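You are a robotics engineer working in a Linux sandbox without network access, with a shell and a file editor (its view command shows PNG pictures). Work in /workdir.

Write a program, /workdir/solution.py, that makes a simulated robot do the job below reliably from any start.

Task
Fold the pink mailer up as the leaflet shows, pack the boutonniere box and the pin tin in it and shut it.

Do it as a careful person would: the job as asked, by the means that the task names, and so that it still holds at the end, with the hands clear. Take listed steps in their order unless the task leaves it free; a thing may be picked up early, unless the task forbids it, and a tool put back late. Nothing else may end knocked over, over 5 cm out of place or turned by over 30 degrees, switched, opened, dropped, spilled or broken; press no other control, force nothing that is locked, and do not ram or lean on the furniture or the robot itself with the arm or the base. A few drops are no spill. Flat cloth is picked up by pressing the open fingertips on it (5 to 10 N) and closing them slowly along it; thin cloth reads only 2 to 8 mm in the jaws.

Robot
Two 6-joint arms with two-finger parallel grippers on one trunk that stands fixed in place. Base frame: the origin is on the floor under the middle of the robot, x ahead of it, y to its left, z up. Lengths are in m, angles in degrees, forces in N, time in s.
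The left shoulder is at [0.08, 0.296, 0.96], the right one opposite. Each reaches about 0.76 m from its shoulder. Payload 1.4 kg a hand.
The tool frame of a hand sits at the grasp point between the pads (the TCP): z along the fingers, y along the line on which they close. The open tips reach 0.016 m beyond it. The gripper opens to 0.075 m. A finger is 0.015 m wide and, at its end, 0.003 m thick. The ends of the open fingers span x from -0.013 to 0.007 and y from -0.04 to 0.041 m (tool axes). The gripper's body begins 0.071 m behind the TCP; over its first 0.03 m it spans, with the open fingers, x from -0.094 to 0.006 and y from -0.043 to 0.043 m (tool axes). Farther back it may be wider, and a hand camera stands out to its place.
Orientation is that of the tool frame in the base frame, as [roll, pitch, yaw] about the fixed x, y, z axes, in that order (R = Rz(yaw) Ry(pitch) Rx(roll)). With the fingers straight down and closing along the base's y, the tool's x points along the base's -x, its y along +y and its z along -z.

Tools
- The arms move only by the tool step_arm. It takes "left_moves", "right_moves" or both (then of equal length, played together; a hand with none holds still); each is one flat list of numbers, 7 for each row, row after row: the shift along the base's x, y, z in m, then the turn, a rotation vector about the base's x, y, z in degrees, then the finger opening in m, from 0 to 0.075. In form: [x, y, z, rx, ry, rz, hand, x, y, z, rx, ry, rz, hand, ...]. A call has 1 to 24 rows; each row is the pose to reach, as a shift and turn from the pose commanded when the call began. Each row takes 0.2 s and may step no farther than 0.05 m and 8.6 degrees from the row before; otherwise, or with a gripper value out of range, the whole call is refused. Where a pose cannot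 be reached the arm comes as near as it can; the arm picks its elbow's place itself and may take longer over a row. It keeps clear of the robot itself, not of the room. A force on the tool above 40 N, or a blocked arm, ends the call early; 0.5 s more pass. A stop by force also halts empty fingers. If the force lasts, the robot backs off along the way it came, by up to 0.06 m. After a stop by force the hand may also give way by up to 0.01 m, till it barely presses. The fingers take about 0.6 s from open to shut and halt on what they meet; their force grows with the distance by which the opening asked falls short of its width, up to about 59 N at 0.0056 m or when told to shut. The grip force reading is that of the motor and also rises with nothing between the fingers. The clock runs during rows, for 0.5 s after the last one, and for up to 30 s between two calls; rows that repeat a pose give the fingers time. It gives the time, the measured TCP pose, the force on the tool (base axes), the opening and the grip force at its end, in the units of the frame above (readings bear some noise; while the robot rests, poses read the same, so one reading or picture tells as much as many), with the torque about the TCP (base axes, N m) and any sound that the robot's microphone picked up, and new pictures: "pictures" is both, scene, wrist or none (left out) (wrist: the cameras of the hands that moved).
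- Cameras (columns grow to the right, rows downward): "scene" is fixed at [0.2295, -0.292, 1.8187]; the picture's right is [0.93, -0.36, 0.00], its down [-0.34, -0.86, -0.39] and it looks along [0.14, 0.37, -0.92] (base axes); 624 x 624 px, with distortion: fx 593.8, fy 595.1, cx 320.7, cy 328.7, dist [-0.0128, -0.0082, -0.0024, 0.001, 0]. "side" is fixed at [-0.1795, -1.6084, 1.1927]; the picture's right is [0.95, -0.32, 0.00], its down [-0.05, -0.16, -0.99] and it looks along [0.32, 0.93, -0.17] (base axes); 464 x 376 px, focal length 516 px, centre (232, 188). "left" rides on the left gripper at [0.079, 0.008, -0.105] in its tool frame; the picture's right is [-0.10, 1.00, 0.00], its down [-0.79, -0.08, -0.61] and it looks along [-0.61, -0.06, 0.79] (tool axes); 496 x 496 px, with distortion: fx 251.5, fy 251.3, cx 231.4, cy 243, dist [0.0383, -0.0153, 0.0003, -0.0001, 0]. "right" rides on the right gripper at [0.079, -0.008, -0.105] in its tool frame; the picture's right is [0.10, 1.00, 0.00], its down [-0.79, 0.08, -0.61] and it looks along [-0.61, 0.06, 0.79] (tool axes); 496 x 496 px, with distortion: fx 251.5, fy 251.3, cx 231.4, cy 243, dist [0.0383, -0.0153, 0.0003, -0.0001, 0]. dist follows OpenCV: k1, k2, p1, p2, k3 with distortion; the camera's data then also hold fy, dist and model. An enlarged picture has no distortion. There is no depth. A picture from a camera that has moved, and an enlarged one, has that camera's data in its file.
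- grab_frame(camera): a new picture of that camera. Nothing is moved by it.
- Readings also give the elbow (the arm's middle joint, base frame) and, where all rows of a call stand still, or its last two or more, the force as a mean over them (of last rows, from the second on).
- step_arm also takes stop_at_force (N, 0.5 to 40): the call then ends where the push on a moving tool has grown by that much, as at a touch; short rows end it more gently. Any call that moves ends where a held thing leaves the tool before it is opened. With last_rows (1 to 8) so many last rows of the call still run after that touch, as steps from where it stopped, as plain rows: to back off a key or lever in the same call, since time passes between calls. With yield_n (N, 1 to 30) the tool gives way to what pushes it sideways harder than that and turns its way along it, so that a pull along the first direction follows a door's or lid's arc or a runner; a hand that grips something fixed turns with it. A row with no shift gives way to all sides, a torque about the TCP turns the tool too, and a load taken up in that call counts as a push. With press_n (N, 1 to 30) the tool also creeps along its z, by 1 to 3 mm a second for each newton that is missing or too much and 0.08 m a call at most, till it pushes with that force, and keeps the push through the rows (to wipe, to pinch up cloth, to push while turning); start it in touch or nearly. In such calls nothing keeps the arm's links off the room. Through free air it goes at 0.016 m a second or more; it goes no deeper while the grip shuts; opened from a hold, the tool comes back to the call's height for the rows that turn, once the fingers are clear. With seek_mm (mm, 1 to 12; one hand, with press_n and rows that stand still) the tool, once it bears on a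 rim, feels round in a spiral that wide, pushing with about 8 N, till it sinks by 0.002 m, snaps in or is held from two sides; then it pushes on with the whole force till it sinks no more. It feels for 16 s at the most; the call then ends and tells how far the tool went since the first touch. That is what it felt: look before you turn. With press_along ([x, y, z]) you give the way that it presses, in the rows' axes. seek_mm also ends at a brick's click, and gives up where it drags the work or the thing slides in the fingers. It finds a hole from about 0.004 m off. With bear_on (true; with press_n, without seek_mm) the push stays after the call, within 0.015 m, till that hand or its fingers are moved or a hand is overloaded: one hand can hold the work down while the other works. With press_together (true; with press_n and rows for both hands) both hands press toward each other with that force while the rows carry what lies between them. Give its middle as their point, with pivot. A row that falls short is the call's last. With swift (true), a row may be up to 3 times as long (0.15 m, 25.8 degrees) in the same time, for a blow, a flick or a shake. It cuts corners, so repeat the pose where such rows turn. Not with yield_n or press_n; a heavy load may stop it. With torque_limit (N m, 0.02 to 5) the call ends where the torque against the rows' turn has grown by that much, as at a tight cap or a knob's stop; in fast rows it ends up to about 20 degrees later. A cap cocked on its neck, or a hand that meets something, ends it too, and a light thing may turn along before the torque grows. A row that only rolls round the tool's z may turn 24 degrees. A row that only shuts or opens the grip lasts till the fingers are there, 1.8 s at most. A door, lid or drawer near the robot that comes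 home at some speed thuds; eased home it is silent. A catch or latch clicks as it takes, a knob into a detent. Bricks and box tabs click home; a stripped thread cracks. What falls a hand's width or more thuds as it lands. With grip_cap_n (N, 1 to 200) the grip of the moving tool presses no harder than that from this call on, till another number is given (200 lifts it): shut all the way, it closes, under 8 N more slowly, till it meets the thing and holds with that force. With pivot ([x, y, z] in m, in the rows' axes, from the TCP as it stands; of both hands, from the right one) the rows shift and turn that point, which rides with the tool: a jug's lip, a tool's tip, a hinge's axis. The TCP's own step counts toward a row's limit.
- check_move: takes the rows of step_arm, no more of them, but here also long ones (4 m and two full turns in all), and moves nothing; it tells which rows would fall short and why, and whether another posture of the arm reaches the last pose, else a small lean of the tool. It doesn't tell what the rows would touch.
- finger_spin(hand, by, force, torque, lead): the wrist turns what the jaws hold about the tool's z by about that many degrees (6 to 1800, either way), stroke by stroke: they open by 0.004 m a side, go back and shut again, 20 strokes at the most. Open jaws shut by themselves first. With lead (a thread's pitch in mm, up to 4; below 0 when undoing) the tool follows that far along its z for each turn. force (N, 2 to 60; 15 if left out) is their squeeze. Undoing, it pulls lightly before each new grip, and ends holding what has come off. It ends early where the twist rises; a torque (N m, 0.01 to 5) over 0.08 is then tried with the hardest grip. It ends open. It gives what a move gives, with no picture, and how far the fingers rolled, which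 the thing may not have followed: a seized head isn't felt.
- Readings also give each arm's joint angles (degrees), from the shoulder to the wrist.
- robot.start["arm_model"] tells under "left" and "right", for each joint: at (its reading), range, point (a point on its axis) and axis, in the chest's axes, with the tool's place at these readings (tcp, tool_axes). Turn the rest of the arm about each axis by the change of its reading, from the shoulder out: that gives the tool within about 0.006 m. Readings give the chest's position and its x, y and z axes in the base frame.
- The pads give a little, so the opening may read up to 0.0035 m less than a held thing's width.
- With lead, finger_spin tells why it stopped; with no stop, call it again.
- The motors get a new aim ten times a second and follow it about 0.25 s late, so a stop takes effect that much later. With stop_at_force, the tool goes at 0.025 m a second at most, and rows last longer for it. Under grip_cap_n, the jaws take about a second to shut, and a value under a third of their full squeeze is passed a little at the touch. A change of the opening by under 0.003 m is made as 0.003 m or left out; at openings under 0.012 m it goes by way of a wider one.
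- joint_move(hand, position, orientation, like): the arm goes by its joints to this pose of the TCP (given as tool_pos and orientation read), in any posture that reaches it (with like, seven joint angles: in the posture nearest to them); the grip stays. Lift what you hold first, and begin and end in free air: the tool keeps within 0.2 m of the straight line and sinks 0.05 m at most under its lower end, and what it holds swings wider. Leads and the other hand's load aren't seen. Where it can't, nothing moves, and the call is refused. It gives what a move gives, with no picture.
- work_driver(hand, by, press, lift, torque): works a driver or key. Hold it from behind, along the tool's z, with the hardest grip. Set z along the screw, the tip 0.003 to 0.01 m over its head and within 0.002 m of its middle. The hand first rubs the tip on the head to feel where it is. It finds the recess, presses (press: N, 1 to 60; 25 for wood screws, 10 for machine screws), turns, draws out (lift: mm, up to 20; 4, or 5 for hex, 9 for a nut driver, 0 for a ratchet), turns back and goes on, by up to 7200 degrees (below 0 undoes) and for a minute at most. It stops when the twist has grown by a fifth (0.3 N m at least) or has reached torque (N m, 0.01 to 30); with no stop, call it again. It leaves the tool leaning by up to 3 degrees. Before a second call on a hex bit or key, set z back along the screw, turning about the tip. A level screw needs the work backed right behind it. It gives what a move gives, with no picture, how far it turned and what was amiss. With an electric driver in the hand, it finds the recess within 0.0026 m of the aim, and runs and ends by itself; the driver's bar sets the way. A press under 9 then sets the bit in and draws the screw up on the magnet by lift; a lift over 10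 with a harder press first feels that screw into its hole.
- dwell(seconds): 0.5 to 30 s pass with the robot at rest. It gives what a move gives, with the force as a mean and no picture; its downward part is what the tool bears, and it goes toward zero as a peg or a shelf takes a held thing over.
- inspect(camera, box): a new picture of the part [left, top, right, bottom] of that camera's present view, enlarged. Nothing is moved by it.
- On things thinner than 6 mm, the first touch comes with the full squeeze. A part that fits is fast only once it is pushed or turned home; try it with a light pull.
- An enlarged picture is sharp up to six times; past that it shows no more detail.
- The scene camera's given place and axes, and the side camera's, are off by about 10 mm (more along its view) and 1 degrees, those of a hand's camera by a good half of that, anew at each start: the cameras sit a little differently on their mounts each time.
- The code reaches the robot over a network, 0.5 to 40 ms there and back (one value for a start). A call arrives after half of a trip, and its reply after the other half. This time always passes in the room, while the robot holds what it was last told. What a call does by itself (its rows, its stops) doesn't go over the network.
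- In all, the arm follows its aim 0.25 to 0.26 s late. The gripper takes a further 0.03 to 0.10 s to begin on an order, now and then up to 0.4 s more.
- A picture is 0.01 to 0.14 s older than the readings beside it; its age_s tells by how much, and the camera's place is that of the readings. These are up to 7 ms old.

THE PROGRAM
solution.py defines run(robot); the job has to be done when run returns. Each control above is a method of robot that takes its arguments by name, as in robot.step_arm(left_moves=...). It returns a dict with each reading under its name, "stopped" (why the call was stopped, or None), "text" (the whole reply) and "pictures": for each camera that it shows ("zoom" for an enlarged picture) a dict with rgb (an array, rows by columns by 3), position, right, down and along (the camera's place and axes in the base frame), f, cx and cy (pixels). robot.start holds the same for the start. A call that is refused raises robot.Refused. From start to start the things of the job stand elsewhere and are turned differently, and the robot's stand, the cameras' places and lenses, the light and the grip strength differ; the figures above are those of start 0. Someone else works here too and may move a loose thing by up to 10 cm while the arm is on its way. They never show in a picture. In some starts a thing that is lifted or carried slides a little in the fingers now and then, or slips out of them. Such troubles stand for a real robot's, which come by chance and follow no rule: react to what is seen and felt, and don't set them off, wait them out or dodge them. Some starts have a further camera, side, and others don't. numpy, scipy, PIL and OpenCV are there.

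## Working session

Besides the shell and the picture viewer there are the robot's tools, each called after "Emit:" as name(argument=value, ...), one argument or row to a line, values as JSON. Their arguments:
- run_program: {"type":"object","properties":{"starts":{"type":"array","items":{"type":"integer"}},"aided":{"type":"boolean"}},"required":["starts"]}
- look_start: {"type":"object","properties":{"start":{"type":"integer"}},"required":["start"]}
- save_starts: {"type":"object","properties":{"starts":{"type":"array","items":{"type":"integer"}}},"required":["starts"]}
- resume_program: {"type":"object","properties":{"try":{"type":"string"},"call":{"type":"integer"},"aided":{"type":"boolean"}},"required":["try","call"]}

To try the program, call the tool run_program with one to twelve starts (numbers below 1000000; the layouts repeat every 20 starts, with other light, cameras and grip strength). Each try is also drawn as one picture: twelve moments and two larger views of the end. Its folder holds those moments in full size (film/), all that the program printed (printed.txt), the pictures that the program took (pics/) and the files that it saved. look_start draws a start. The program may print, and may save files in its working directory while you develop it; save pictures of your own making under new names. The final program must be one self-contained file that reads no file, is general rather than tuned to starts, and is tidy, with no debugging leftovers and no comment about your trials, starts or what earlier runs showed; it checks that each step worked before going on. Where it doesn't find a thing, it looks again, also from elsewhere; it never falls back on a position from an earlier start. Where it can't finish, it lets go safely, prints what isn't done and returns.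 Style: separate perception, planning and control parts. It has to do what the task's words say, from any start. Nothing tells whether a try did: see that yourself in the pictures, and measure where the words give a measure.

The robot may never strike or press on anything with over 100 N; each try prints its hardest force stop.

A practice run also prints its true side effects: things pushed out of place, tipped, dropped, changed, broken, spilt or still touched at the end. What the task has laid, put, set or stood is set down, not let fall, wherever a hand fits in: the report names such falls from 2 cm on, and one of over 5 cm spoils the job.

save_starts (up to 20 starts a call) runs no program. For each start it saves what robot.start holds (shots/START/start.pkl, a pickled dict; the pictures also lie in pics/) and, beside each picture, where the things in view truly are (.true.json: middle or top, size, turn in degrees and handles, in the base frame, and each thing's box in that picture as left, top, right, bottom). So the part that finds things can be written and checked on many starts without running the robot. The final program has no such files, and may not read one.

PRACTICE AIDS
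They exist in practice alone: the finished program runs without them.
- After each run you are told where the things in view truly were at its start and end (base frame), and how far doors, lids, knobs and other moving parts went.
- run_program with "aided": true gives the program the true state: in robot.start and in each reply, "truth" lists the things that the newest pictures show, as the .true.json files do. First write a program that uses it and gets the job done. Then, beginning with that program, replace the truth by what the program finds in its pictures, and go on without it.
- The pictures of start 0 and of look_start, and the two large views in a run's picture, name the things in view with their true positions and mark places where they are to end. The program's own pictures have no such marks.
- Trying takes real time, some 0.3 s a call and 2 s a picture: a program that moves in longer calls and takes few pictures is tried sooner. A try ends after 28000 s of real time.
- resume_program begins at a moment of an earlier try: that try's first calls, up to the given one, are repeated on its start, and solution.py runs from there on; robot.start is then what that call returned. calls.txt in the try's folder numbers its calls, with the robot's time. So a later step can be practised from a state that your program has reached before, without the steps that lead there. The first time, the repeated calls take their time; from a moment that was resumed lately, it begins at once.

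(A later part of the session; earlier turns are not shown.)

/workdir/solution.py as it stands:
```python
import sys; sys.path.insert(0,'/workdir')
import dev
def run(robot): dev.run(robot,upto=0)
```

Emit:
run_program(
  starts=[0,1,3,6,8,14,17],
  aided=true,
)

```text
start 0: the program ran to its end; ended at 22 s after 14 calls; force stops 0; side effects: none; picture: runs/060_start0/film.png
truly, at the start (base frame, m): pink mailer middle [0.404, 0.147, 0.731], turned -116.0 degrees; boutonniere box middle [0.572, -0.164, 0.742], turned -158.0 degrees; pink mailer inside top [0.407, 0.146, 0.733], turned -116.0 degrees; pin tin middle [0.299, 0.377, 0.739], turned 121.0 degrees; pink mailer front wall middle [0.324, 0.186, 0.731], turned to 0.0 degrees (shut 90.0, open 0.0); pink mailer left front ear middle [0.373, 0.285, 0.731], turned to -0.0 degrees (shut 90.0, open 0.0); short cream rose middle [0.296, 0.483, 0.808], turned -90.0 degrees; pink mailer left outer wall middle [0.456, 0.256, 0.731], turned to -0.0 degrees (shut 90.0, open 0.0); short cream rose middle [0.386, 0.483, 0.808], turned -90.0 degrees; pink mailer left wall top middle [0.472, 0.289, 0.731], turned to 0.0 degrees (shut 90.0, open 0.0); pink mailer right front ear middle [0.277, 0.087, 0.731], turned to -0.0 degrees (shut 90.0, open 0.0); pink mailer left inner wall middle [0.487, 0.32, 0.731], turned to 0.0 degrees (shut 90.0, open 0.0); pink mailer right outer wall middle [0.351, 0.039, 0.731], turned to -0.0 degrees (shut 90.0, open 0.0); pink mailer back wall middle [0.484, 0.109, 0.731], turned to -0.0 degrees (shut 90.0, open 0.0); pink mailer left back ear middle [0.53, 0.208, 0.731], turned to 0.0 degrees (shut 90.0, open 0.0); pink mailer right wall top middle [0.335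, 0.006, 0.731], turned to 0.0 degrees (shut 90.0, open 0.0)
truly, at the end (base frame, m): pink mailer middle [0.404, 0.147, 0.731], turned -116.0 degrees; boutonniere box middle [0.572, -0.164, 0.742], turned -158.0 degrees; pink mailer inside top [0.407, 0.146, 0.733], turned -116.0 degrees; pin tin middle [0.299, 0.377, 0.739], turned 121.0 degrees; pink mailer left front ear middle [0.373, 0.285, 0.731], turned to -0.0 degrees (shut 90.0, open 0.0); pink mailer left outer wall middle [0.456, 0.256, 0.731], turned to -0.0 degrees (shut 90.0, open 0.0); pink mailer front wall middle [0.324, 0.186, 0.731], turned to 0.0 degrees (shut 90.0, open 0.0); pink mailer left wall top middle [0.472, 0.289, 0.731], turned to 0.0 degrees (shut 90.0, open 0.0); pink mailer left inner wall middle [0.487, 0.32, 0.731], turned to 0.0 degrees (shut 90.0, open 0.0); pink mailer left back ear middle [0.53, 0.208, 0.731], turned to 0.0 degrees (shut 90.0, open 0.0); pink mailer back wall middle [0.484, 0.109, 0.731], turned to -0.0 degrees (shut 90.0, open 0.0); pink mailer right front ear middle [0.277, 0.087, 0.731], turned to -0.0 degrees (shut 90.0, open 0.0); short cream rose middle [0.386, 0.483, 0.808], turned -90.0 degrees; pink mailer right outer wall middle [0.351, 0.039, 0.731], turned to -0.0 degrees (shut 90.0, open 0.0); short cream rose middle [0.296, 0.483, 0.808], turned -90.0 degrees; pink mailer right back ear middle [0.435, 0.01, 0.731], turned to 0.0 degrees (shut 90.0, open 0.0)
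truly, parts that move: pink mailer front wall turns from 90 (shut) to 0 (open) degrees: 0 at the start, 0 to 0 on the way, 0 at the end; pink mailer left front ear turns from 90 (shut) to 0 (open) degrees: -0 at the start, -0 to -0 on the way, -0 at the end; pink mailer left outer wall turns from 90 (shut) to 0 (open) degrees: -0 at the start, -0 to -0 on the way, -0 at the end; pink mailer left wall top turns from 90 (shut) to 0 (open) degrees: 0 at the start, 0 to 0 on the way, 0 at the end; pink mailer right front ear turns from 90 (shut) to 0 (open) degrees: -0 at the start, -0 to -0 on the way, -0 at the end; pink mailer left inner wall turns from 90 (shut) to 0 (open) degrees: 0 at the start, 0 to 0 on the way, 0 at the end; pink mailer right outer wall turns from 90 (shut) to 0 (open) degrees: -0 at the start, -0 to -0 on the way, -0 at the end; pink mailer back wall turns from 90 (shut) to 0 (open) degrees: -0 at the start, -0 to -0 on the way, -0 at the end
ok [391.9 156.1 -24.4] d[-11.8   8.6   1.5]

start 1: the program ran to its end; ended at 22 s after 14 calls; force stops 0; side effects: none; picture: runs/060_start1/film.png
truly, at the start (base frame, m): pink mailer middle [0.412, 0.027, 0.731], turned -53.0 degrees; boutonniere box middle [0.647, -0.196, 0.742], turned -101.0 degrees; pink mailer inside top [0.416, 0.03, 0.733], turned -53.0 degrees; pin tin middle [0.509, 0.418, 0.739], turned -42.0 degrees; pink mailer left inner wall middle [0.296, 0.18, 0.731], turned to 0.0 degrees (shut 90.0, open 0.0); pink mailer left wall top middle [0.317, 0.152, 0.731], turned to 0.0 degrees (shut 90.0, open 0.0); pink mailer left outer wall middle [0.339, 0.123, 0.731], turned to -0.0 degrees (shut 90.0, open 0.0); pink mailer left back ear middle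 [0.415, 0.168, 0.731], turned to 0.0 degrees (shut 90.0, open 0.0); pink mailer left lid wing middle [0.491, 0.215, 0.731], turned to 0.0 degrees (shut 90.0, open 0.0); pink mailer left front ear middle [0.276, 0.061, 0.731], turned to -0.0 degrees (shut 90.0, open 0.0); short cream rose middle [0.296, 0.483, 0.808], turned -90.0 degrees; short cream rose middle [0.386, 0.483, 0.808], turned -90.0 degrees; pink mailer back wall middle [0.483, 0.082, 0.731], turned to -0.0 degrees (shut 90.0, open 0.0); pink mailer lid middle [0.552, 0.135, 0.731], turned to -0.0 degrees (shut 90.0, open 0.0); pink mailer front wall middle [0.342, -0.027, 0.731], turned to 0.0 degrees (shut 90.0, open 0.0); pink mailer tuck flap middle [0.619, 0.186, 0.731], turned to -0.0 degrees (shut 90.0, open 0.0)
truly, at the end (base frame, m): pink mailer middle [0.412, 0.027, 0.731], turned -53.0 degrees; boutonniere box middle [0.647, -0.196, 0.742], turned -101.0 degrees; pink mailer inside top [0.416, 0.03, 0.733], turned -53.0 degrees; pin tin middle [0.509, 0.418, 0.739], turned -42.0 degrees; pink mailer left back ear middle [0.415, 0.168, 0.731], turned to 0.0 degrees (shut 90.0, open 0.0); pink mailer left inner wall middle [0.296, 0.18, 0.731], turned to 0.0 degrees (shut 90.0, open 0.0); pink mailer left wall top middle [0.317, 0.152, 0.731], turned to 0.0 degrees (shut 90.0, open 0.0); pink mailer left lid wing middle [0.491, 0.215, 0.731], turned to 0.0 degrees (shut 90.0, open 0.0); pink mailer left outer wall middle [0.339, 0.123, 0.731], turned to -0.0 degrees (shut 90.0, open 0.0); pink mailer right front ear middle [0.41, -0.113, 0.731], turned to -0.0 degrees (shut 90.0, open 0.0); short cream rose middle [0.386, 0.483, 0.808], turned -90.0 degrees; pink mailer back wall middle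 [0.483, 0.082, 0.731], turned to -0.0 degrees (shut 90.0, open 0.0); pink mailer right inner wall middle [0.529, -0.125, 0.731], turned to 0.0 degrees (shut 90.0, open 0.0); pink mailer right wall top middle [0.508, -0.097, 0.731], turned to 0.0 degrees (shut 90.0, open 0.0); pink mailer lid middle [0.552, 0.135, 0.731], turned to -0.0 degrees (shut 90.0, open 0.0); pink mailer right outer wall middle [0.486, -0.069, 0.731], turned to -0.0 degrees (shut 90.0, open 0.0)
truly, parts that move: pink mailer left inner wall turns from 90 (shut) to 0 (open) degrees: 0 at the start, 0 to 0 on the way, 0 at the end; pink mailer left wall top turns from 90 (shut) to 0 (open) degrees: 0 at the start, 0 to 0 on the way, 0 at the end; pink mailer left outer wall turns from 90 (shut) to 0 (open) degrees: -0 at the start, -0 to -0 on the way, -0 at the end; pink mailer left back ear turns from 90 (shut) to 0 (open) degrees: 0 at the start, 0 to 0 on the way, 0 at the end; pink mailer left lid wing turns from 90 (shut) to 0 (open) degrees: 0 at the start, 0 to 0 on the way, 0 at the end; pink mailer left front ear turns from 90 (shut) to 0 (open) degrees: -0 at the start, -0 to -0 on the way, -0 at the end; pink mailer back wall turns from 90 (shut) to 0 (open) degrees: -0 at the start, -0 to -0 on the way, -0 at the end; pink mailer lid turns from 90 (shut) to 0 (open) degrees: -0 at the start, -0 to -0 on the way, -0 at the end
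ok [408.7  30.2  37.8] d[-3.6  2.8  0.3]

start 3: the program ran to its end; ended at 22 s after 14 calls; force stops 0; side effects: none; picture: runs/060_start3/film.png
truly, at the start (base frame, m): pink mailer middle [0.357, -0.023, 0.731], turned -95.0 degrees; boutonniere box middle [0.467, -0.245, 0.742], turned 132.0 degrees; pink mailer inside top [0.361, -0.023, 0.733], turned -95.0 degrees; pin tin middle [0.489, 0.353, 0.739], turned 49.0 degrees; pink mailer left wall top middle [0.371, 0.134, 0.731], turned to 0.0 degrees (shut 90.0, open 0.0); pink mailer left inner wall middle [0.374, 0.169, 0.731], turned to 0.0 degrees (shut 90.0, open 0.0); pink mailer left outer wall middle [0.368, 0.098, 0.731], turned to -0.0 degrees (shut 90.0, open 0.0); pink mailer left front ear middle [0.279, 0.095, 0.731], turned to -0.0 degrees (shut 90.0, open 0.0); pink mailer left back ear middle [0.454, 0.079, 0.731], turned to 0.0 degrees (shut 90.0, open 0.0); short cream rose middle [0.336, 0.383, 0.808], turned -90.0 degrees; short cream rose middle [0.246, 0.383, 0.808], turned -90.0 degrees; pink mailer front wall middle [0.269, -0.015, 0.731], turned to 0.0 degrees (shut 90.0, open 0.0); pink mailer left lid wing middle [0.542, 0.062, 0.731], turned to 0.0 degrees (shut 90.0, open 0.0); pink mailer back wall middle [0.446, -0.031, 0.731], turned to -0.0 degrees (shut 90.0, open 0.0); short red rose middle [0.336, 0.459, 0.808], turned -90.0 degrees; pink mailer lid middle [0.533, -0.038, 0.731], turned to -0.0 degrees (shut 90.0, open 0.0)
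truly, at the end (base frame, m): pink mailer middle [0.357, -0.023, 0.731], turned -95.0 degrees; boutonniere box middle [0.467, -0.245, 0.742], turned 132.0 degrees; pink mailer inside top [0.361, -0.023, 0.733], turned -95.0 degrees; pin tin middle [0.489, 0.353, 0.739], turned 49.0 degrees; short cream rose middle [0.336, 0.383, 0.808], turned -90.0 degrees; pink mailer right inner wall middle [0.34, -0.214, 0.731], turned to 0.0 degrees (shut 90.0, open 0.0); pink mailer left inner wall middle [0.374, 0.169, 0.731], turned to 0.0 degrees (shut 90.0, open 0.0); pink mailer right wall top middle [0.343, -0.179, 0.731], turned to 0.0 degrees (shut 90.0, open 0.0); pink mailer right outer wall middle [0.346, -0.143, 0.731], turned to -0.0 degrees (shut 90.0, open 0.0); pink mailer left wall top middle [0.371, 0.134, 0.731], turned to 0.0 degrees (shut 90.0, open 0.0); short cream rose middle [0.246, 0.383, 0.808], turned -90.0 degrees; pink mailer right back ear middle [0.434, -0.14, 0.731], turned to 0.0 degrees (shut 90.0, open 0.0); pink mailer left outer wall middle [0.368, 0.098, 0.731], turned to -0.0 degrees (shut 90.0, open 0.0); short red rose middle [0.336, 0.459, 0.808], turned -90.0 degrees; pink mailer right front ear middle [0.26, -0.124, 0.731], turned to -0.0 degrees (shut 90.0, open 0.0); pink mailer left back ear middle [0.454, 0.079, 0.731], turned to 0.0 degrees (shut 90.0, open 0.0)
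truly, parts that move: pink mailer left wall top turns from 90 (shut) to 0 (open) degrees: 0 at the start, 0 to 0 on the way, 0 at the end; pink mailer left inner wall turns from 90 (shut) to 0 (open) degrees: 0 at the start, 0 to 0 on the way, 0 at the end; pink mailer left outer wall turns from 90 (shut) to 0 (open) degrees: -0 at the start, -0 to -0 on the way, -0 at the end; pink mailer left front ear turns from 90 (shut) to 0 (open) degrees: -0 at the start, -0 to -0 on the way, -0 at the end; pink mailer left back ear turns from 90 (shut) to 0 (open) degrees: 0 at the start, 0 to 0 on the way, 0 at the end; pink mailer front wall turns from 90 (shut) to 0 (open) degrees: 0 at the start, 0 to 0 on the way, 0 at the end; pink mailer left lid wing turns from 90 (shut) to 0 (open) degrees: 0 at the start, 0 to 0 on the way, 0 at the end; pink mailer back wall turns from 90 (shut) to 0 (open) degrees: -0 at the start, -0 to -0 on the way, -0 at the end
ok [354.9 -18.7  -4.6] d[-2.1  3.9  0.5]

start 6: the program ran to its end; ended at 22 s after 14 calls; force stops 0; side effects: none; picture: runs/060_start6/film.png
truly, at the start (base frame, m): pink mailer middle [0.438, 0.139, 0.731], turned -57.0 degrees; boutonniere box middle [0.515, -0.135, 0.742], turned -9.0 degrees; pink mailer inside top [0.441, 0.141, 0.733], turned -57.0 degrees; pin tin middle [0.477, 0.454, 0.739], turned 141.0 degrees; short cream rose middle [0.296, 0.483, 0.808], turned -90.0 degrees; short red rose middle [0.296, 0.559, 0.808], turned -90.0 degrees; short cream rose middle [0.386, 0.483, 0.808], turned -90.0 degrees; short red rose middle [0.386, 0.559, 0.808], turned -90.0 degrees; rose rack middle [0.34, 0.522, 0.755], turned -90.0 degrees; tube cap middle [0.34, 0.682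, 0.736], turned -90.0 degrees; pink mailer left inner wall middle [0.332, 0.299, 0.731], turned to 0.0 degrees (shut 90.0, open 0.0); tube cap middle [0.34, 0.742, 0.736], turned -90.0 degrees; pink mailer left wall top middle [0.352, 0.27, 0.731], turned to 0.0 degrees (shut 90.0, open 0.0); pink mailer left outer wall middle [0.371, 0.24, 0.731], turned to -0.0 degrees (shut 90.0, open 0.0); pink mailer left back ear middle [0.451, 0.279, 0.731], turned to 0.0 degrees (shut 90.0, open 0.0); pink mailer left front ear middle [0.304, 0.183, 0.731], turned to -0.0 degrees (shut 90.0, open 0.0)
truly, at the end (base frame, m): pink mailer middle [0.438, 0.139, 0.731], turned -57.0 degrees; boutonniere box middle [0.515, -0.135, 0.742], turned -9.0 degrees; pink mailer inside top [0.441, 0.141, 0.733], turned -57.0 degrees; pin tin middle [0.477, 0.454, 0.739], turned 141.0 degrees; pink mailer left outer wall middle [0.371, 0.24, 0.731], turned to -0.0 degrees (shut 90.0, open 0.0); pink mailer left wall top middle [0.352, 0.27, 0.731], turned to 0.0 degrees (shut 90.0, open 0.0); pink mailer left back ear middle [0.451, 0.279, 0.731], turned to 0.0 degrees (shut 90.0, open 0.0); pink mailer left inner wall middle [0.332, 0.299, 0.731], turned to 0.0 degrees (shut 90.0, open 0.0); pink mailer left front ear middle [0.304, 0.183, 0.731], turned to -0.0 degrees (shut 90.0, open 0.0); pink mailer back wall middle [0.512, 0.188, 0.731], turned to -0.0 degrees (shut 90.0, open 0.0); pink mailer front wall middle [0.364, 0.09, 0.731], turned to 0.0 degrees (shut 90.0, open 0.0); pink mailer left lid wing middle [0.53, 0.32, 0.731], turned to 0.0 degrees (shut 90.0, open 0.0); short cream rose middle [0.386, 0.483, 0.808], turned -90.0 degrees; pink mailer lid middle [0.585, 0.236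, 0.731], turned to -0.0 degrees (shut 90.0, open 0.0); short cream rose middle [0.296, 0.483, 0.808], turned -90.0 degrees; pink mailer right outer wall middle [0.504, 0.038, 0.731], turned to -0.0 degrees (shut 90.0, open 0.0)
truly, parts that move: pink mailer left inner wall turns from 90 (shut) to 0 (open) degrees: 0 at the start, 0 to 0 on the way, 0 at the end; pink mailer left wall top turns from 90 (shut) to 0 (open) degrees: 0 at the start, 0 to 0 on the way, 0 at the end; pink mailer left outer wall turns from 90 (shut) to 0 (open) degrees: -0 at the start, -0 to -0 on the way, -0 at the end; pink mailer left back ear turns from 90 (shut) to 0 (open) degrees: 0 at the start, 0 to 0 on the way, 0 at the end; pink mailer left front ear turns from 90 (shut) to 0 (open) degrees: -0 at the start, -0 to -0 on the way, -0 at the end; pink mailer front wall turns from 90 (shut) to 0 (open) degrees: 0 at the start, 0 to 0 on the way, 0 at the end; pink mailer back wall turns from 90 (shut) to 0 (open) degrees: -0 at the start, -0 to -0 on the way, -0 at the end; pink mailer left lid wing turns from 90 (shut) to 0 (open) degrees: 0 at the start, 0 to 0 on the way, 0 at the end
ok [432.3 142.2  34. ] d[-5.4  3.2  0.6]

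start 8: the program ran to its end; ended at 22 s after 14 calls; force stops 0; side effects: none; picture: runs/060_start8/film.png
truly, at the start (base frame, m): pink mailer middle [0.296, -0.077, 0.731], turned -93.0 degrees; boutonniere box middle [0.446, -0.294, 0.742], turned 90.0 degrees; pink mailer inside top [0.3, -0.077, 0.733], turned -93.0 degrees; pin tin middle [0.502, 0.304, 0.739], turned -19.0 degrees; short red rose middle [0.286, 0.459, 0.808], turned -90.0 degrees; short cream rose middle [0.286, 0.383, 0.808], turned -90.0 degrees; short red rose middle [0.196, 0.459, 0.808], turned -90.0 degrees; short cream rose middle [0.196, 0.383, 0.808], turned -90.0 degrees; pink mailer right wall top middle [0.288, -0.233, 0.731], turned to 0.0 degrees (shut 90.0, open 0.0); pink mailer right outer wall middle [0.29, -0.198, 0.731], turned to -0.0 degrees (shut 90.0, open 0.0); pink mailer right back ear middle [0.378, -0.191, 0.731], turned to 0.0 degrees (shut 90.0, open 0.0); pink mailer right inner wall middle [0.286, -0.269, 0.731], turned to 0.0 degrees (shut 90.0, open 0.0); rose rack middle [0.24, 0.422, 0.755], turned -90.0 degrees; pink mailer right front ear middle [0.203, -0.182, 0.731], turned to -0.0 degrees (shut 90.0, open 0.0); pink mailer right lid wing middle [0.467, -0.186, 0.731], turned to 0.0 degrees (shut 90.0, open 0.0); pink mailer back wall middle [0.385, -0.081, 0.731], turned to -0.0 degrees (shut 90.0, open 0.0)
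truly, at the end (base frame, m): pink mailer middle [0.296, -0.077, 0.731], turned -93.0 degrees; boutonniere box middle [0.446, -0.294, 0.742], turned 90.0 degrees; pink mailer inside top [0.3, -0.077, 0.733], turned -93.0 degrees; pin tin middle [0.502, 0.304, 0.739], turned -19.0 degrees; pink mailer right back ear middle [0.378, -0.191, 0.731], turned to 0.0 degrees (shut 90.0, open 0.0); short cream rose middle [0.286, 0.383, 0.808], turned -90.0 degrees; pink mailer right wall top middle [0.288, -0.233, 0.731], turned to 0.0 degrees (shut 90.0, open 0.0); pink mailer right inner wall middle [0.286, -0.269, 0.731], turned to 0.0 degrees (shut 90.0, open 0.0); pink mailer right outer wall middle [0.29, -0.198, 0.731], turned to -0.0 degrees (shut 90.0, open 0.0); pink mailer right lid wing middle [0.467, -0.186, 0.731], turned to 0.0 degrees (shut 90.0, open 0.0); pink mailer left inner wall middle [0.305, 0.115, 0.731], turned to 0.0 degrees (shut 90.0, open 0.0); pink mailer back wall middle [0.385, -0.081, 0.731], turned to -0.0 degrees (shut 90.0, open 0.0); short cream rose middle [0.196, 0.383, 0.808], turned -90.0 degrees; pink mailer left wall top middle [0.303, 0.08, 0.731], turned to 0.0 degrees (shut 90.0, open 0.0); short red rose middle [0.286, 0.459, 0.808], turned -90.0 degrees; pink mailer right front ear middle [0.203, -0.182, 0.731], turned to -0.0 degrees (shut 90.0, open 0.0)
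truly, parts that move: pink mailer right wall top turns from 90 (shut) to 0 (open) degrees: 0 at the start, 0 to 0 on the way, 0 at the end; pink mailer right outer wall turns from 90 (shut) to 0 (open) degrees: -0 at the start, -0 to -0 on the way, -0 at the end; pink mailer right back ear turns from 90 (shut) to 0 (open) degrees: 0 at the start, 0 to 0 on the way, 0 at the end; pink mailer right inner wall turns from 90 (shut) to 0 (open) degrees: 0 at the start, 0 to 0 on the way, 0 at the end; pink mailer right front ear turns from 90 (shut) to 0 (open) degrees: -0 at the start, -0 to -0 on the way, -0 at the end; pink mailer right lid wing turns from 90 (shut) to 0 (open) degrees: 0 at the start, 0 to 0 on the way, 0 at the end; pink mailer back wall turns from 90 (shut) to 0 (open) degrees: -0 at the start, -0 to -0 on the way, -0 at the end; pink mailer left inner wall turns from 90 (shut) to 0 (open) degrees: 0 at the start, 0 to 0 on the way, 0 at the end
ok [295.5 -72.8  -1.9] d[-0.4  4.1  0.9]

start 14: the program ran to its end; ended at 22 s after 14 calls; force stops 0; side effects: none; picture: runs/060_start14/film.png
truly, at the start (base frame, m): pink mailer middle [0.443, 0.188, 0.731], turned -91.0 degrees; boutonniere box middle [0.59, -0.098, 0.742], turned 175.0 degrees; pink mailer inside top [0.447, 0.188, 0.733], turned -91.0 degrees; pin tin middle [0.621, 0.407, 0.739], turned -133.0 degrees; pink mailer left front ear middle [0.357, 0.299, 0.731], turned to -0.0 degrees (shut 90.0, open 0.0); pink mailer front wall middle [0.355, 0.189, 0.731], turned to 0.0 degrees (shut 90.0, open 0.0); short cream rose middle [0.346, 0.533, 0.808], turned -90.0 degrees; pink mailer left outer wall middle [0.444, 0.309, 0.731], turned to -0.0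 degrees (shut 90.0, open 0.0); pink mailer left wall top middle [0.445, 0.345, 0.731], turned to 0.0 degrees (shut 90.0, open 0.0); pink mailer left inner wall middle [0.445, 0.38, 0.731], turned to 0.0 degrees (shut 90.0, open 0.0); short cream rose middle [0.436, 0.533, 0.808], turned -90.0 degrees; pink mailer right front ear middle [0.355, 0.079, 0.731], turned to -0.0 degrees (shut 90.0, open 0.0); pink mailer left back ear middle [0.532, 0.297, 0.731], turned to 0.0 degrees (shut 90.0, open 0.0); short red rose middle [0.346, 0.609, 0.808], turned -90.0 degrees; pink mailer back wall middle [0.532, 0.187, 0.731], turned to -0.0 degrees (shut 90.0, open 0.0); rose rack middle [0.39, 0.572, 0.755], turned -90.0 degrees
truly, at the end (base frame, m): pink mailer middle [0.443, 0.188, 0.731], turned -91.0 degrees; boutonniere box middle [0.59, -0.098, 0.742], turned 175.0 degrees; pink mailer inside top [0.447, 0.188, 0.733], turned -91.0 degrees; pin tin middle [0.621, 0.407, 0.739], turned -133.0 degrees; pink mailer front wall middle [0.355, 0.189, 0.731], turned to 0.0 degrees (shut 90.0, open 0.0); pink mailer left front ear middle [0.357, 0.299, 0.731], turned to -0.0 degrees (shut 90.0, open 0.0); pink mailer left outer wall middle [0.444, 0.309, 0.731], turned to -0.0 degrees (shut 90.0, open 0.0); pink mailer left wall top middle [0.445, 0.345, 0.731], turned to 0.0 degrees (shut 90.0, open 0.0); pink mailer right front ear middle [0.355, 0.079, 0.731], turned to -0.0 degrees (shut 90.0, open 0.0); pink mailer left inner wall middle [0.445, 0.38, 0.731], turned to 0.0 degrees (shut 90.0, open 0.0); pink mailer back wall middle [0.532, 0.187, 0.731], turned to -0.0 degrees (shut 90.0, open 0.0); pink mailer left back ear middle [0.532, 0.297, 0.731], turned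 to 0.0 degrees (shut 90.0, open 0.0); pink mailer right outer wall middle [0.442, 0.067, 0.731], turned to -0.0 degrees (shut 90.0, open 0.0); pink mailer right wall top middle [0.442, 0.031, 0.731], turned to 0.0 degrees (shut 90.0, open 0.0); pink mailer right back ear middle [0.53, 0.077, 0.731], turned to 0.0 degrees (shut 90.0, open 0.0); pink mailer right inner wall middle [0.441, -0.004, 0.731], turned to 0.0 degrees (shut 90.0, open 0.0)
truly, parts that move: pink mailer left front ear turns from 90 (shut) to 0 (open) degrees: -0 at the start, -0 to -0 on the way, -0 at the end; pink mailer front wall turns from 90 (shut) to 0 (open) degrees: 0 at the start, 0 to 0 on the way, 0 at the end; pink mailer left outer wall turns from 90 (shut) to 0 (open) degrees: -0 at the start, -0 to -0 on the way, -0 at the end; pink mailer left wall top turns from 90 (shut) to 0 (open) degrees: 0 at the start, 0 to 0 on the way, 0 at the end; pink mailer left inner wall turns from 90 (shut) to 0 (open) degrees: 0 at the start, 0 to 0 on the way, 0 at the end; pink mailer right front ear turns from 90 (shut) to 0 (open) degrees: -0 at the start, -0 to -0 on the way, -0 at the end; pink mailer left back ear turns from 90 (shut) to 0 (open) degrees: 0 at the start, 0 to 0 on the way, 0 at the end; pink mailer back wall turns from 90 (shut) to 0 (open) degrees: -0 at the start, -0 to -0 on the way, -0 at the end
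ok [446.5 184.6  -1.5] d[ 3.2 -3.4 -1. ]

start 17: the program ran to its end; ended at 22 s after 14 calls; force stops 0; side effects: none; picture: runs/060_start17/film.png
truly, at the start (base frame, m): pink mailer middle [0.244, 0.007, 0.731], turned -79.0 degrees; boutonniere box middle [0.454, -0.172, 0.742], turned -43.0 degrees; pink mailer inside top [0.247, 0.008, 0.733], turned -79.0 degrees; pin tin middle [0.478, 0.308, 0.739], turned 52.0 degrees; short red rose middle [0.286, 0.509, 0.808], turned -90.0 degrees; short cream rose middle [0.286, 0.433, 0.808], turned -90.0 degrees; short red rose middle [0.196, 0.509, 0.808], turned -90.0 degrees; short cream rose middle [0.196, 0.433, 0.808], turned -90.0 degrees; rose rack middle [0.24, 0.472, 0.755], turned -90.0 degrees; tube cap middle [0.24, 0.633, 0.736], turned -90.0 degrees; tube cap middle [0.24, 0.693, 0.736], turned -90.0 degrees; hat box middle [0.42, 0.723, 0.779], turned -90.0 degrees; pink mailer right inner wall middle [0.28, -0.181, 0.731], turned to 0.0 degrees (shut 90.0, open 0.0); pink mailer left inner wall middle [0.207, 0.196, 0.731], turned to 0.0 degrees (shut 90.0, open 0.0); pink mailer right wall top middle [0.273, -0.147, 0.731], turned to 0.0 degrees (shut 90.0, open 0.0); pink mailer left wall top middle [0.214, 0.162, 0.731], turned to 0.0 degrees (shut 90.0, open 0.0)
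truly, at the end (base frame, m): pink mailer middle [0.244, 0.007, 0.731], turned -79.0 degrees; boutonniere box middle [0.454, -0.172, 0.742], turned -43.0 degrees; pink mailer inside top [0.247, 0.008, 0.733], turned -79.0 degrees; pin tin middle [0.478, 0.308, 0.739], turned 52.0 degrees; pink mailer left lid wing middle [0.398, 0.14, 0.731], turned to 0.0 degrees (shut 90.0, open 0.0); pink mailer right inner wall middle [0.28, -0.181, 0.731], turned to 0.0 degrees (shut 90.0, open 0.0); pink mailer left back ear middle [0.309, 0.132, 0.731], turned to 0.0 degrees (shut 90.0, open 0.0); short cream rose middle [0.286, 0.433, 0.808], turned -90.0 degrees; pink mailer right wall top middle [0.273, -0.147, 0.731], turned to 0.0 degrees (shut 90.0, open 0.0); pink mailer right back ear middle [0.35, -0.084, 0.731], turned to 0.0 degrees (shut 90.0, open 0.0); pink mailer right outer wall middle [0.266, -0.111, 0.731], turned to -0.0 degrees (shut 90.0, open 0.0); pink mailer left inner wall middle [0.207, 0.196, 0.731], turned to 0.0 degrees (shut 90.0, open 0.0); pink mailer left wall top middle [0.214, 0.162, 0.731], turned to 0.0 degrees (shut 90.0, open 0.0); pink mailer right lid wing middle [0.436, -0.059, 0.731], turned to 0.0 degrees (shut 90.0, open 0.0); pink mailer lid middle [0.417, 0.041, 0.731], turned to -0.0 degrees (shut 90.0, open 0.0); pink mailer left outer wall middle [0.221, 0.126, 0.731], turned to -0.0 degrees (shut 90.0, open 0.0)
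truly, parts that move: pink mailer right inner wall turns from 90 (shut) to 0 (open) degrees: 0 at the start, 0 to 0 on the way, 0 at the end; pink mailer left inner wall turns from 90 (shut) to 0 (open) degrees: 0 at the start, 0 to 0 on the way, 0 at the end; pink mailer right wall top turns from 90 (shut) to 0 (open) degrees: 0 at the start, 0 to 0 on the way, 0 at the end; pink mailer left wall top turns from 90 (shut) to 0 (open) degrees: 0 at the start, 0 to 0 on the way, 0 at the end; pink mailer left lid wing turns from 90 (shut) to 0 (open) degrees: 0 at the start, 0 to 0 on the way, 0 at the end; pink mailer left back ear turns from 90 (shut) to 0 (open) degrees: 0 at the start, 0 to 0 on the way, 0 at the end; pink mailer right back ear turns from 90 (shut) to 0 (open) degrees: 0 at the start, 0 to 0 on the way, 0 at the end; pink mailer right outer wall turns from 90 (shut) to 0 (open) degrees: -0 at the start, -0 to -0 on the way, -0 at the end
ok [241.   10.2  12. ] d[-2.6  2.8  1.2]
```

```bash
cd /workdir; cat runs/060_start0/log.txt; grep -h find runs/060_*/log.txt | grep true | cut -c1-110; tail -2 runs/060_start0/calls.txt; time python3 mock.py 12 runs/060_start3 2>&1 | tail -60
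```

```text
[0 t0] ===== 0 find the mailer
[3 t4] look survey s [83] [421.1 155.2 -25.5] d[17.1  8.2  0.5]  cpu0.0
[11 t21] find survey bou None [ 567.5 -148.5   23.5] true [ 572. -164. -158.   12.]
[11 t21] find survey pin None [282. 382.   0.] true [299. 377. 121.   9.]
[14 t21] look survey slr [82, 99, 99] [391.9 156.1 -24.4] d[-11.8   8.6   1.5]  cpu0.3
[14 t21] ===== 1 slide the mailer before the robot
[14 t21] END
[11 t21] find survey bou None [ 567.5 -148.5   23.5] true [ 572. -164. -158.   12.]
[11 t21] find survey pin None [282. 382.   0.] true [299. 377. 121.   9.]
[11 t21] find survey bou None [ 644.5 -190.    79. ] true [ 647. -196. -101.   12.]
[11 t21] find survey pin None [504.  419.5   0. ] true [509. 418. -42.   9.]
[11 t21] find survey bou None [ 587. -103.   -6.] true [590. -98. 175.  12.]
[11 t21] find survey pin None [627.5 398.5   0. ] true [ 621.  407. -133.    9.]
[11 t21] find survey bou None [ 455. -163.  -42.] true [ 454. -172.  -43.   12.]
[11 t21] find survey pin None [468.  314.5   0. ] true [478. 308.  52.   9.]
[11 t22] find survey bou None [ 468. -238.  -47.] true [ 467. -245.  132.   12.]
[11 t22] find survey pin None [483.  356.5   0. ] true [489. 353.  49.   9.]
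[11 t21] find survey bou None [ 511.5 -127.5   -9. ] true [ 515. -135.   -9.   12.]
[11 t21] find survey pin None [468.  457.5   0. ] true [477. 454. 141.   9.]
[11 t22] find survey bou None [ 451.5 -287.   -89.5] true [ 446. -294.   90.   12.]
[11 t22] find survey pin None [496.5 311.5   0. ] true [502. 304. -19.   9.]
13 21.5 s grab_frame
14 21.5 s inspect
# runs/060_start3 [354.9 -18.7  -4.6] [425. -10.   0.] [ 468. -238.  -47.] [483.  356.5   0. ]
  left [380. -10.   0.] [ 552. -247.    0.] [483.  356.5   0. ] cpu2
   5 front_wall>act hands:15
   6 ear>act>approach lIK:-18 ljt:0
   7 ear>act>approach rcard:8 rIK:-60 rjt:0
   7 first_side>square_walls>push_front hands:24
   7 square_walls>push_front>withdraw hands:38
   7 side_wall>roll>withdraw rcard:7
   8 second_side>holding>approach lcard:-1
  t 996 calls 595 pics 105
real	0m18.236s
user	0m18.085s
sys	0m0.113s
```

```bash
cd /workdir; grep -n "def " ops.py; sed -n '/def pressT/,/^def /p;/def foldF/,/^def /p;/def foldE/,/^def /p' ops.py; grep -n "pressT\|hold" runs/05[0-6]*/solution.py runs/037*/solution.py | cut -c1-220
```

```text
2:def ratchet(s,key,h,inner,u,R0,span,ups=(24,32,36),cap=12,F=18,a0=-2.5,dz=0.06):
6:    def show(a):
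15:def servo(s,h,pts,RR,w=0,f=0,lim=15,**k):
20:def guard(s):
23:def lift(s,h,z=150):
25:def slide(s,h,goal,head,RR,xy=(0,0),F=12):
34:def park(s,h,y=.25,x=.36): 
36:def slide(s,h,goal,head,RR,xy=(0,0),F=4,w=.075):
44:def things(s):
47:def movebox(s,h,to,yaw):
53:def prise2(s,key,h,inner,u,R0,span,up=36,cap=10,F=20,a0=-2.5,t=4):
62:def gripF(s,h,y,top=118,t0=28,out=0):
72:def follow(s,h,fn,vals,key=None,lim=32,gain=.85,every=2,off=None,**k):
84:def foldF(s,h,y,top=150,t=10):
87:    def fn(a):
96:def ORI(h,yaw,out,spin): return Rz(yaw*SG[h])@Rx(-out*SG[h])@Rz(-spin*SG[h])@DOWN
98:def foldE(s,h,wall,top=157,t=10,z=20,r=44):
100:    def fn(a):
108:def touchF(s,h):
110:    def fn(a):
115:def touchB(s,h):
122:def wallfn(h,tab,x,r):
124:    def fn(u):
130:def back(s,h,fn,us,off):
132:def wall1(s,h,x=-12):
137:def wall2(s,h,x=-12):
144:def roll(s,h,x=-12,r=49):
151:    def pinch(cap):
164:def holdin(s,h):
167:def letgo(s,h,RR,d=100):
169:def unwing(s,h):
171:    def fn(u):
177:def settle(s,h,p,RR,w=0,f=0,n=3):
185:def pressT(s,h,side,F=25,out=40):
189:def carry(s,h,goal,head,out=15,y=30):
194:def rolltab(O,T,I): return [(O-8,T,I,42,20,75),(O,T,I,42,20,75),((O+90)/2,T+5,I+4,38,22,75),(88,T+10,I+8,32,25,75),(90,78,I+16,26,28,75),(90,84,54,20,30,64),(90,84,72,12,30,44),(90,80,86,7,30,28),(90,76,96,4,30,18)]
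195:def grabF(s,h,F=0,out=35):
199:def dropF(s,h):
201:def carryF(s,h,goal,head):
203:def pack(s,h,name,to,RR,depth,w0,ht):
209:def wingfn(s,h,r=40,z=186):
211:    def fn(a):
216:def foldW(s,h,top=157,t=10):
221:def pressT(s,h,F=30):
224:def unT(s,h):
226:def kgrip(h,out=45,y=25,r=34):
227:    def fn(Ld,K,d=0):
230:def creaseK(s,h,top=92):
236:def lidtab(L0,K0): return np.array([(L0,K0,-8,20,0),(L0+4,K0+10,-8,15,1),(L0+6,75,-8,10,2),(48,87,-8,5,3),(48,98,-8,2,3),(48,108,-20,0,1.5),(52,117,-20,0,0),(62,116,-20,0,0),(71,110,-20,0,0)],float)
237:def creaseL(s,h,top=72):
238:    def fn(a):
244:def lidfn(h,tab,r=34,y=-5):
245:    def fn(u):
251:def shut(s,h):
260:def lidfn2(h,tab,r=38,e=28,y=-5):
262:    def fn(u):
268:def shut2(s,h):
274:    def g(a):
def foldF(s,h,y,top=150,t=10):
    RR=OS(h,28,28); f=int(-np.sign(RR[0,1])); ax=RR[:,2]; a0=s.A['F']
    e=(place({'F':a0},'F',[-121,y,0])[2]-10)/-ax[2]; r=64.6-e*np.cos(np.radians(28))
    def fn(a):
        w=np.interp(a,[30,70],[.036,.022])
        if a<62: return place({'F':a},'F',[-121,y,0])+ax*e,RR,w,f
        return place({'F':a},'F',[-56.4-r,y+ax[1]*e,0]),RR,w,f
    p=fn(a0)[0]; s.hover(h,p+[-15,0,20],RR,.036,f); s.mv(h,[s.P(h,p+[-15,0,0],RR,.036,f),s.P(h,p+[-2,0,0],RR,.036,f)],step=.005)
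    off=follow(s,h,fn,[a0]+list(np.arange(a0+5,60,6))+list(np.linspace(65,top,10)),['F','lFE'],every=4)
    s.last=s.r.dwell(seconds=t); s.mv(h,HOLD,pictures='wrist'); s.st('held',h,f)
    s.mv(h,[s.P(h,fn(a)[0]+off*(a-70)/(top-70),*fn(a)[1:]) for a in np.arange(top-10,65,-10)]+[s.P(h,fn(65)[0]+[-20,0,40],RR,.022,f)],step=.01,pictures='wrist'); s.st('rest'); s.sync(h)

def ORI(h,yaw,out,spin): return Rz(yaw*SG[h])@Rx(-out*SG[h])@Rz(-spin*SG[h])@DOWN
def foldE(s,h,wall,top=157,t=10,z=20,r=44):
    k=h[0]+wall+'E'; sx=-1 if wall=='F' else 1; a0=s.A.get(k,0); A=dict(s.A); xs,gs=EARP[wall]
    def fn(a):
        A[k]=a; A[wall]=np.interp(a,[0,40,90,150],[s.A[wall],87,87,80]); RR=ORI(h,*[np.interp(a,xs,g) for g in zip(*gs)]); n=-frames(A)[k][0][:,2]
        return place(A,k,[sx*(56.4+z),SG[h]*(85+r),0])+n*(6*abs(RR[:,0]@n)+2*abs(RR[:,1]@n)),RR,0,0
    p,RR=fn(a0)[:2]; q=p+[sx*14,0,0]; s.hover(h,q+([0,0,30] if wall=='F' else [-10,SG[h]*45,0]),RR,0,zs=130); s.mv(h,[s.P(h,q,RR,0)],step=.01)
    off=follow(s,h,fn,[a0]+list(np.linspace(a0+10,top,13)),[k,wall],every=3)
    s.last=s.r.dwell(seconds=t); s.mv(h,HOLD,pictures='wrist'); s.st('held',h)
    way=[s.P(h,fn(a)[0]+off*max(0,a-100)/(top-100),*fn(a)[1:]) for a in np.arange(top-10,70,-10)]
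    p,RR=fn(72)[:2]; s.mv(h,way+[s.P(h,p-RR[:,2]*20+[0,0,60],RR,0)],step=.012); s.sync(h); s.look(); s.st('rest')
def touchF(s,h):
def pressT(s,h,side,F=25,out=40):
    RR=OB(h,15,out); xy=(0,85.5*side); s.hover(h,np.array([*xy,69])-RR[:,2]*30,RR,0,zs=150); settle(s,h,(*xy,76),RR)
    z=s.touch(h,(*xy,72),RR,0); u=np.array([0,side*-.34*-1,-.94]); s.mv(h,[s.P(h,(*xy,z-.5),RR,0,0,u*F*k) for k in (.4,.7,1)],pictures='wrist'); s.st('pressT',h)

def carry(s,h,goal,head,out=15,y=30):
def pressT(s,h,F=30):
    RR=OB(h,5,28); xy=(-5,86*SG[h]); s.hover(h,np.array([*xy,69])-RR[:,2]*30,RR,0,zs=150); settle(s,h,(*xy,76),RR)
    z=s.touch(h,(*xy,71),RR,0); u=np.array([0,-SG[h]*.2,-.98]); s.G=lambda k,dz=0: s.P(h,(*xy,z-.5+dz),RR,0,0,u*F*k); s.mv(h,[s.G(k) for k in (.2,.4,.6,.8,1)],pictures='wrist'); s.st('pressT',h); s.track()
def unT(s,h):
runs/050_start3/solution.py:4:    b=Y(robot); b.look(); pressT(b,R); shut(b,L); unT(b,R); b.last=robot.dwell(seconds=20); b.look(); b.st('end'); b.save()
runs/051_start3/solution.py:4:    b=Y(robot); b.look(); pressT(b,R); shut(b,L); unT(b,R); b.last=robot.dwell(seconds=20); b.look(); b.st('end'); b.save()
runs/052_start3/solution.py:4:    b=Y(robot); b.look(); pressT(b,R); creaseK(b,L); shut(b,L); unT(b,R); b.last=robot.dwell(seconds=20); b.look(); b.st('end'); b.save()
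runs/053_start3/solution.py:4:    b=Y(robot); b.look(); pressT(b,R); creaseK(b,L); shut(b,L); unT(b,R); b.last=robot.dwell(seconds=20); b.look(); b.st('end'); b.save()
runs/054_start3/solution.py:4:    b=Y(robot); b.look(); pressT(b,R); creaseK(b,L); creaseL(b,L); shut(b,L); unT(b,R); b.last=robot.dwell(seconds=20); b.look(); b.st('end'); b.save()
runs/055_start3/solution.py:4:    b=Y(robot); b.look(); pressT(b,R); creaseK(b,L); shut2(b,L); unT(b,R); b.last=robot.dwell(seconds=20); b.look(); b.st('end')
runs/037_start3/solution.py:6:    b.hold(R,(26,-38),OS(R,30,8),F=26)
runs/037_start3/solution.py:8:    park(b,L); b.unhold(); b.look(); b.st('end'); b.save()
runs/037_start3/solution.py:9:    b.hold(R,(0,-45),OS(R,25,0),F=24)
runs/037_start3/solution.py:11:    park(b,L); b.unhold(); park(b,R); b.look(); b.st('end'); b.save()
```

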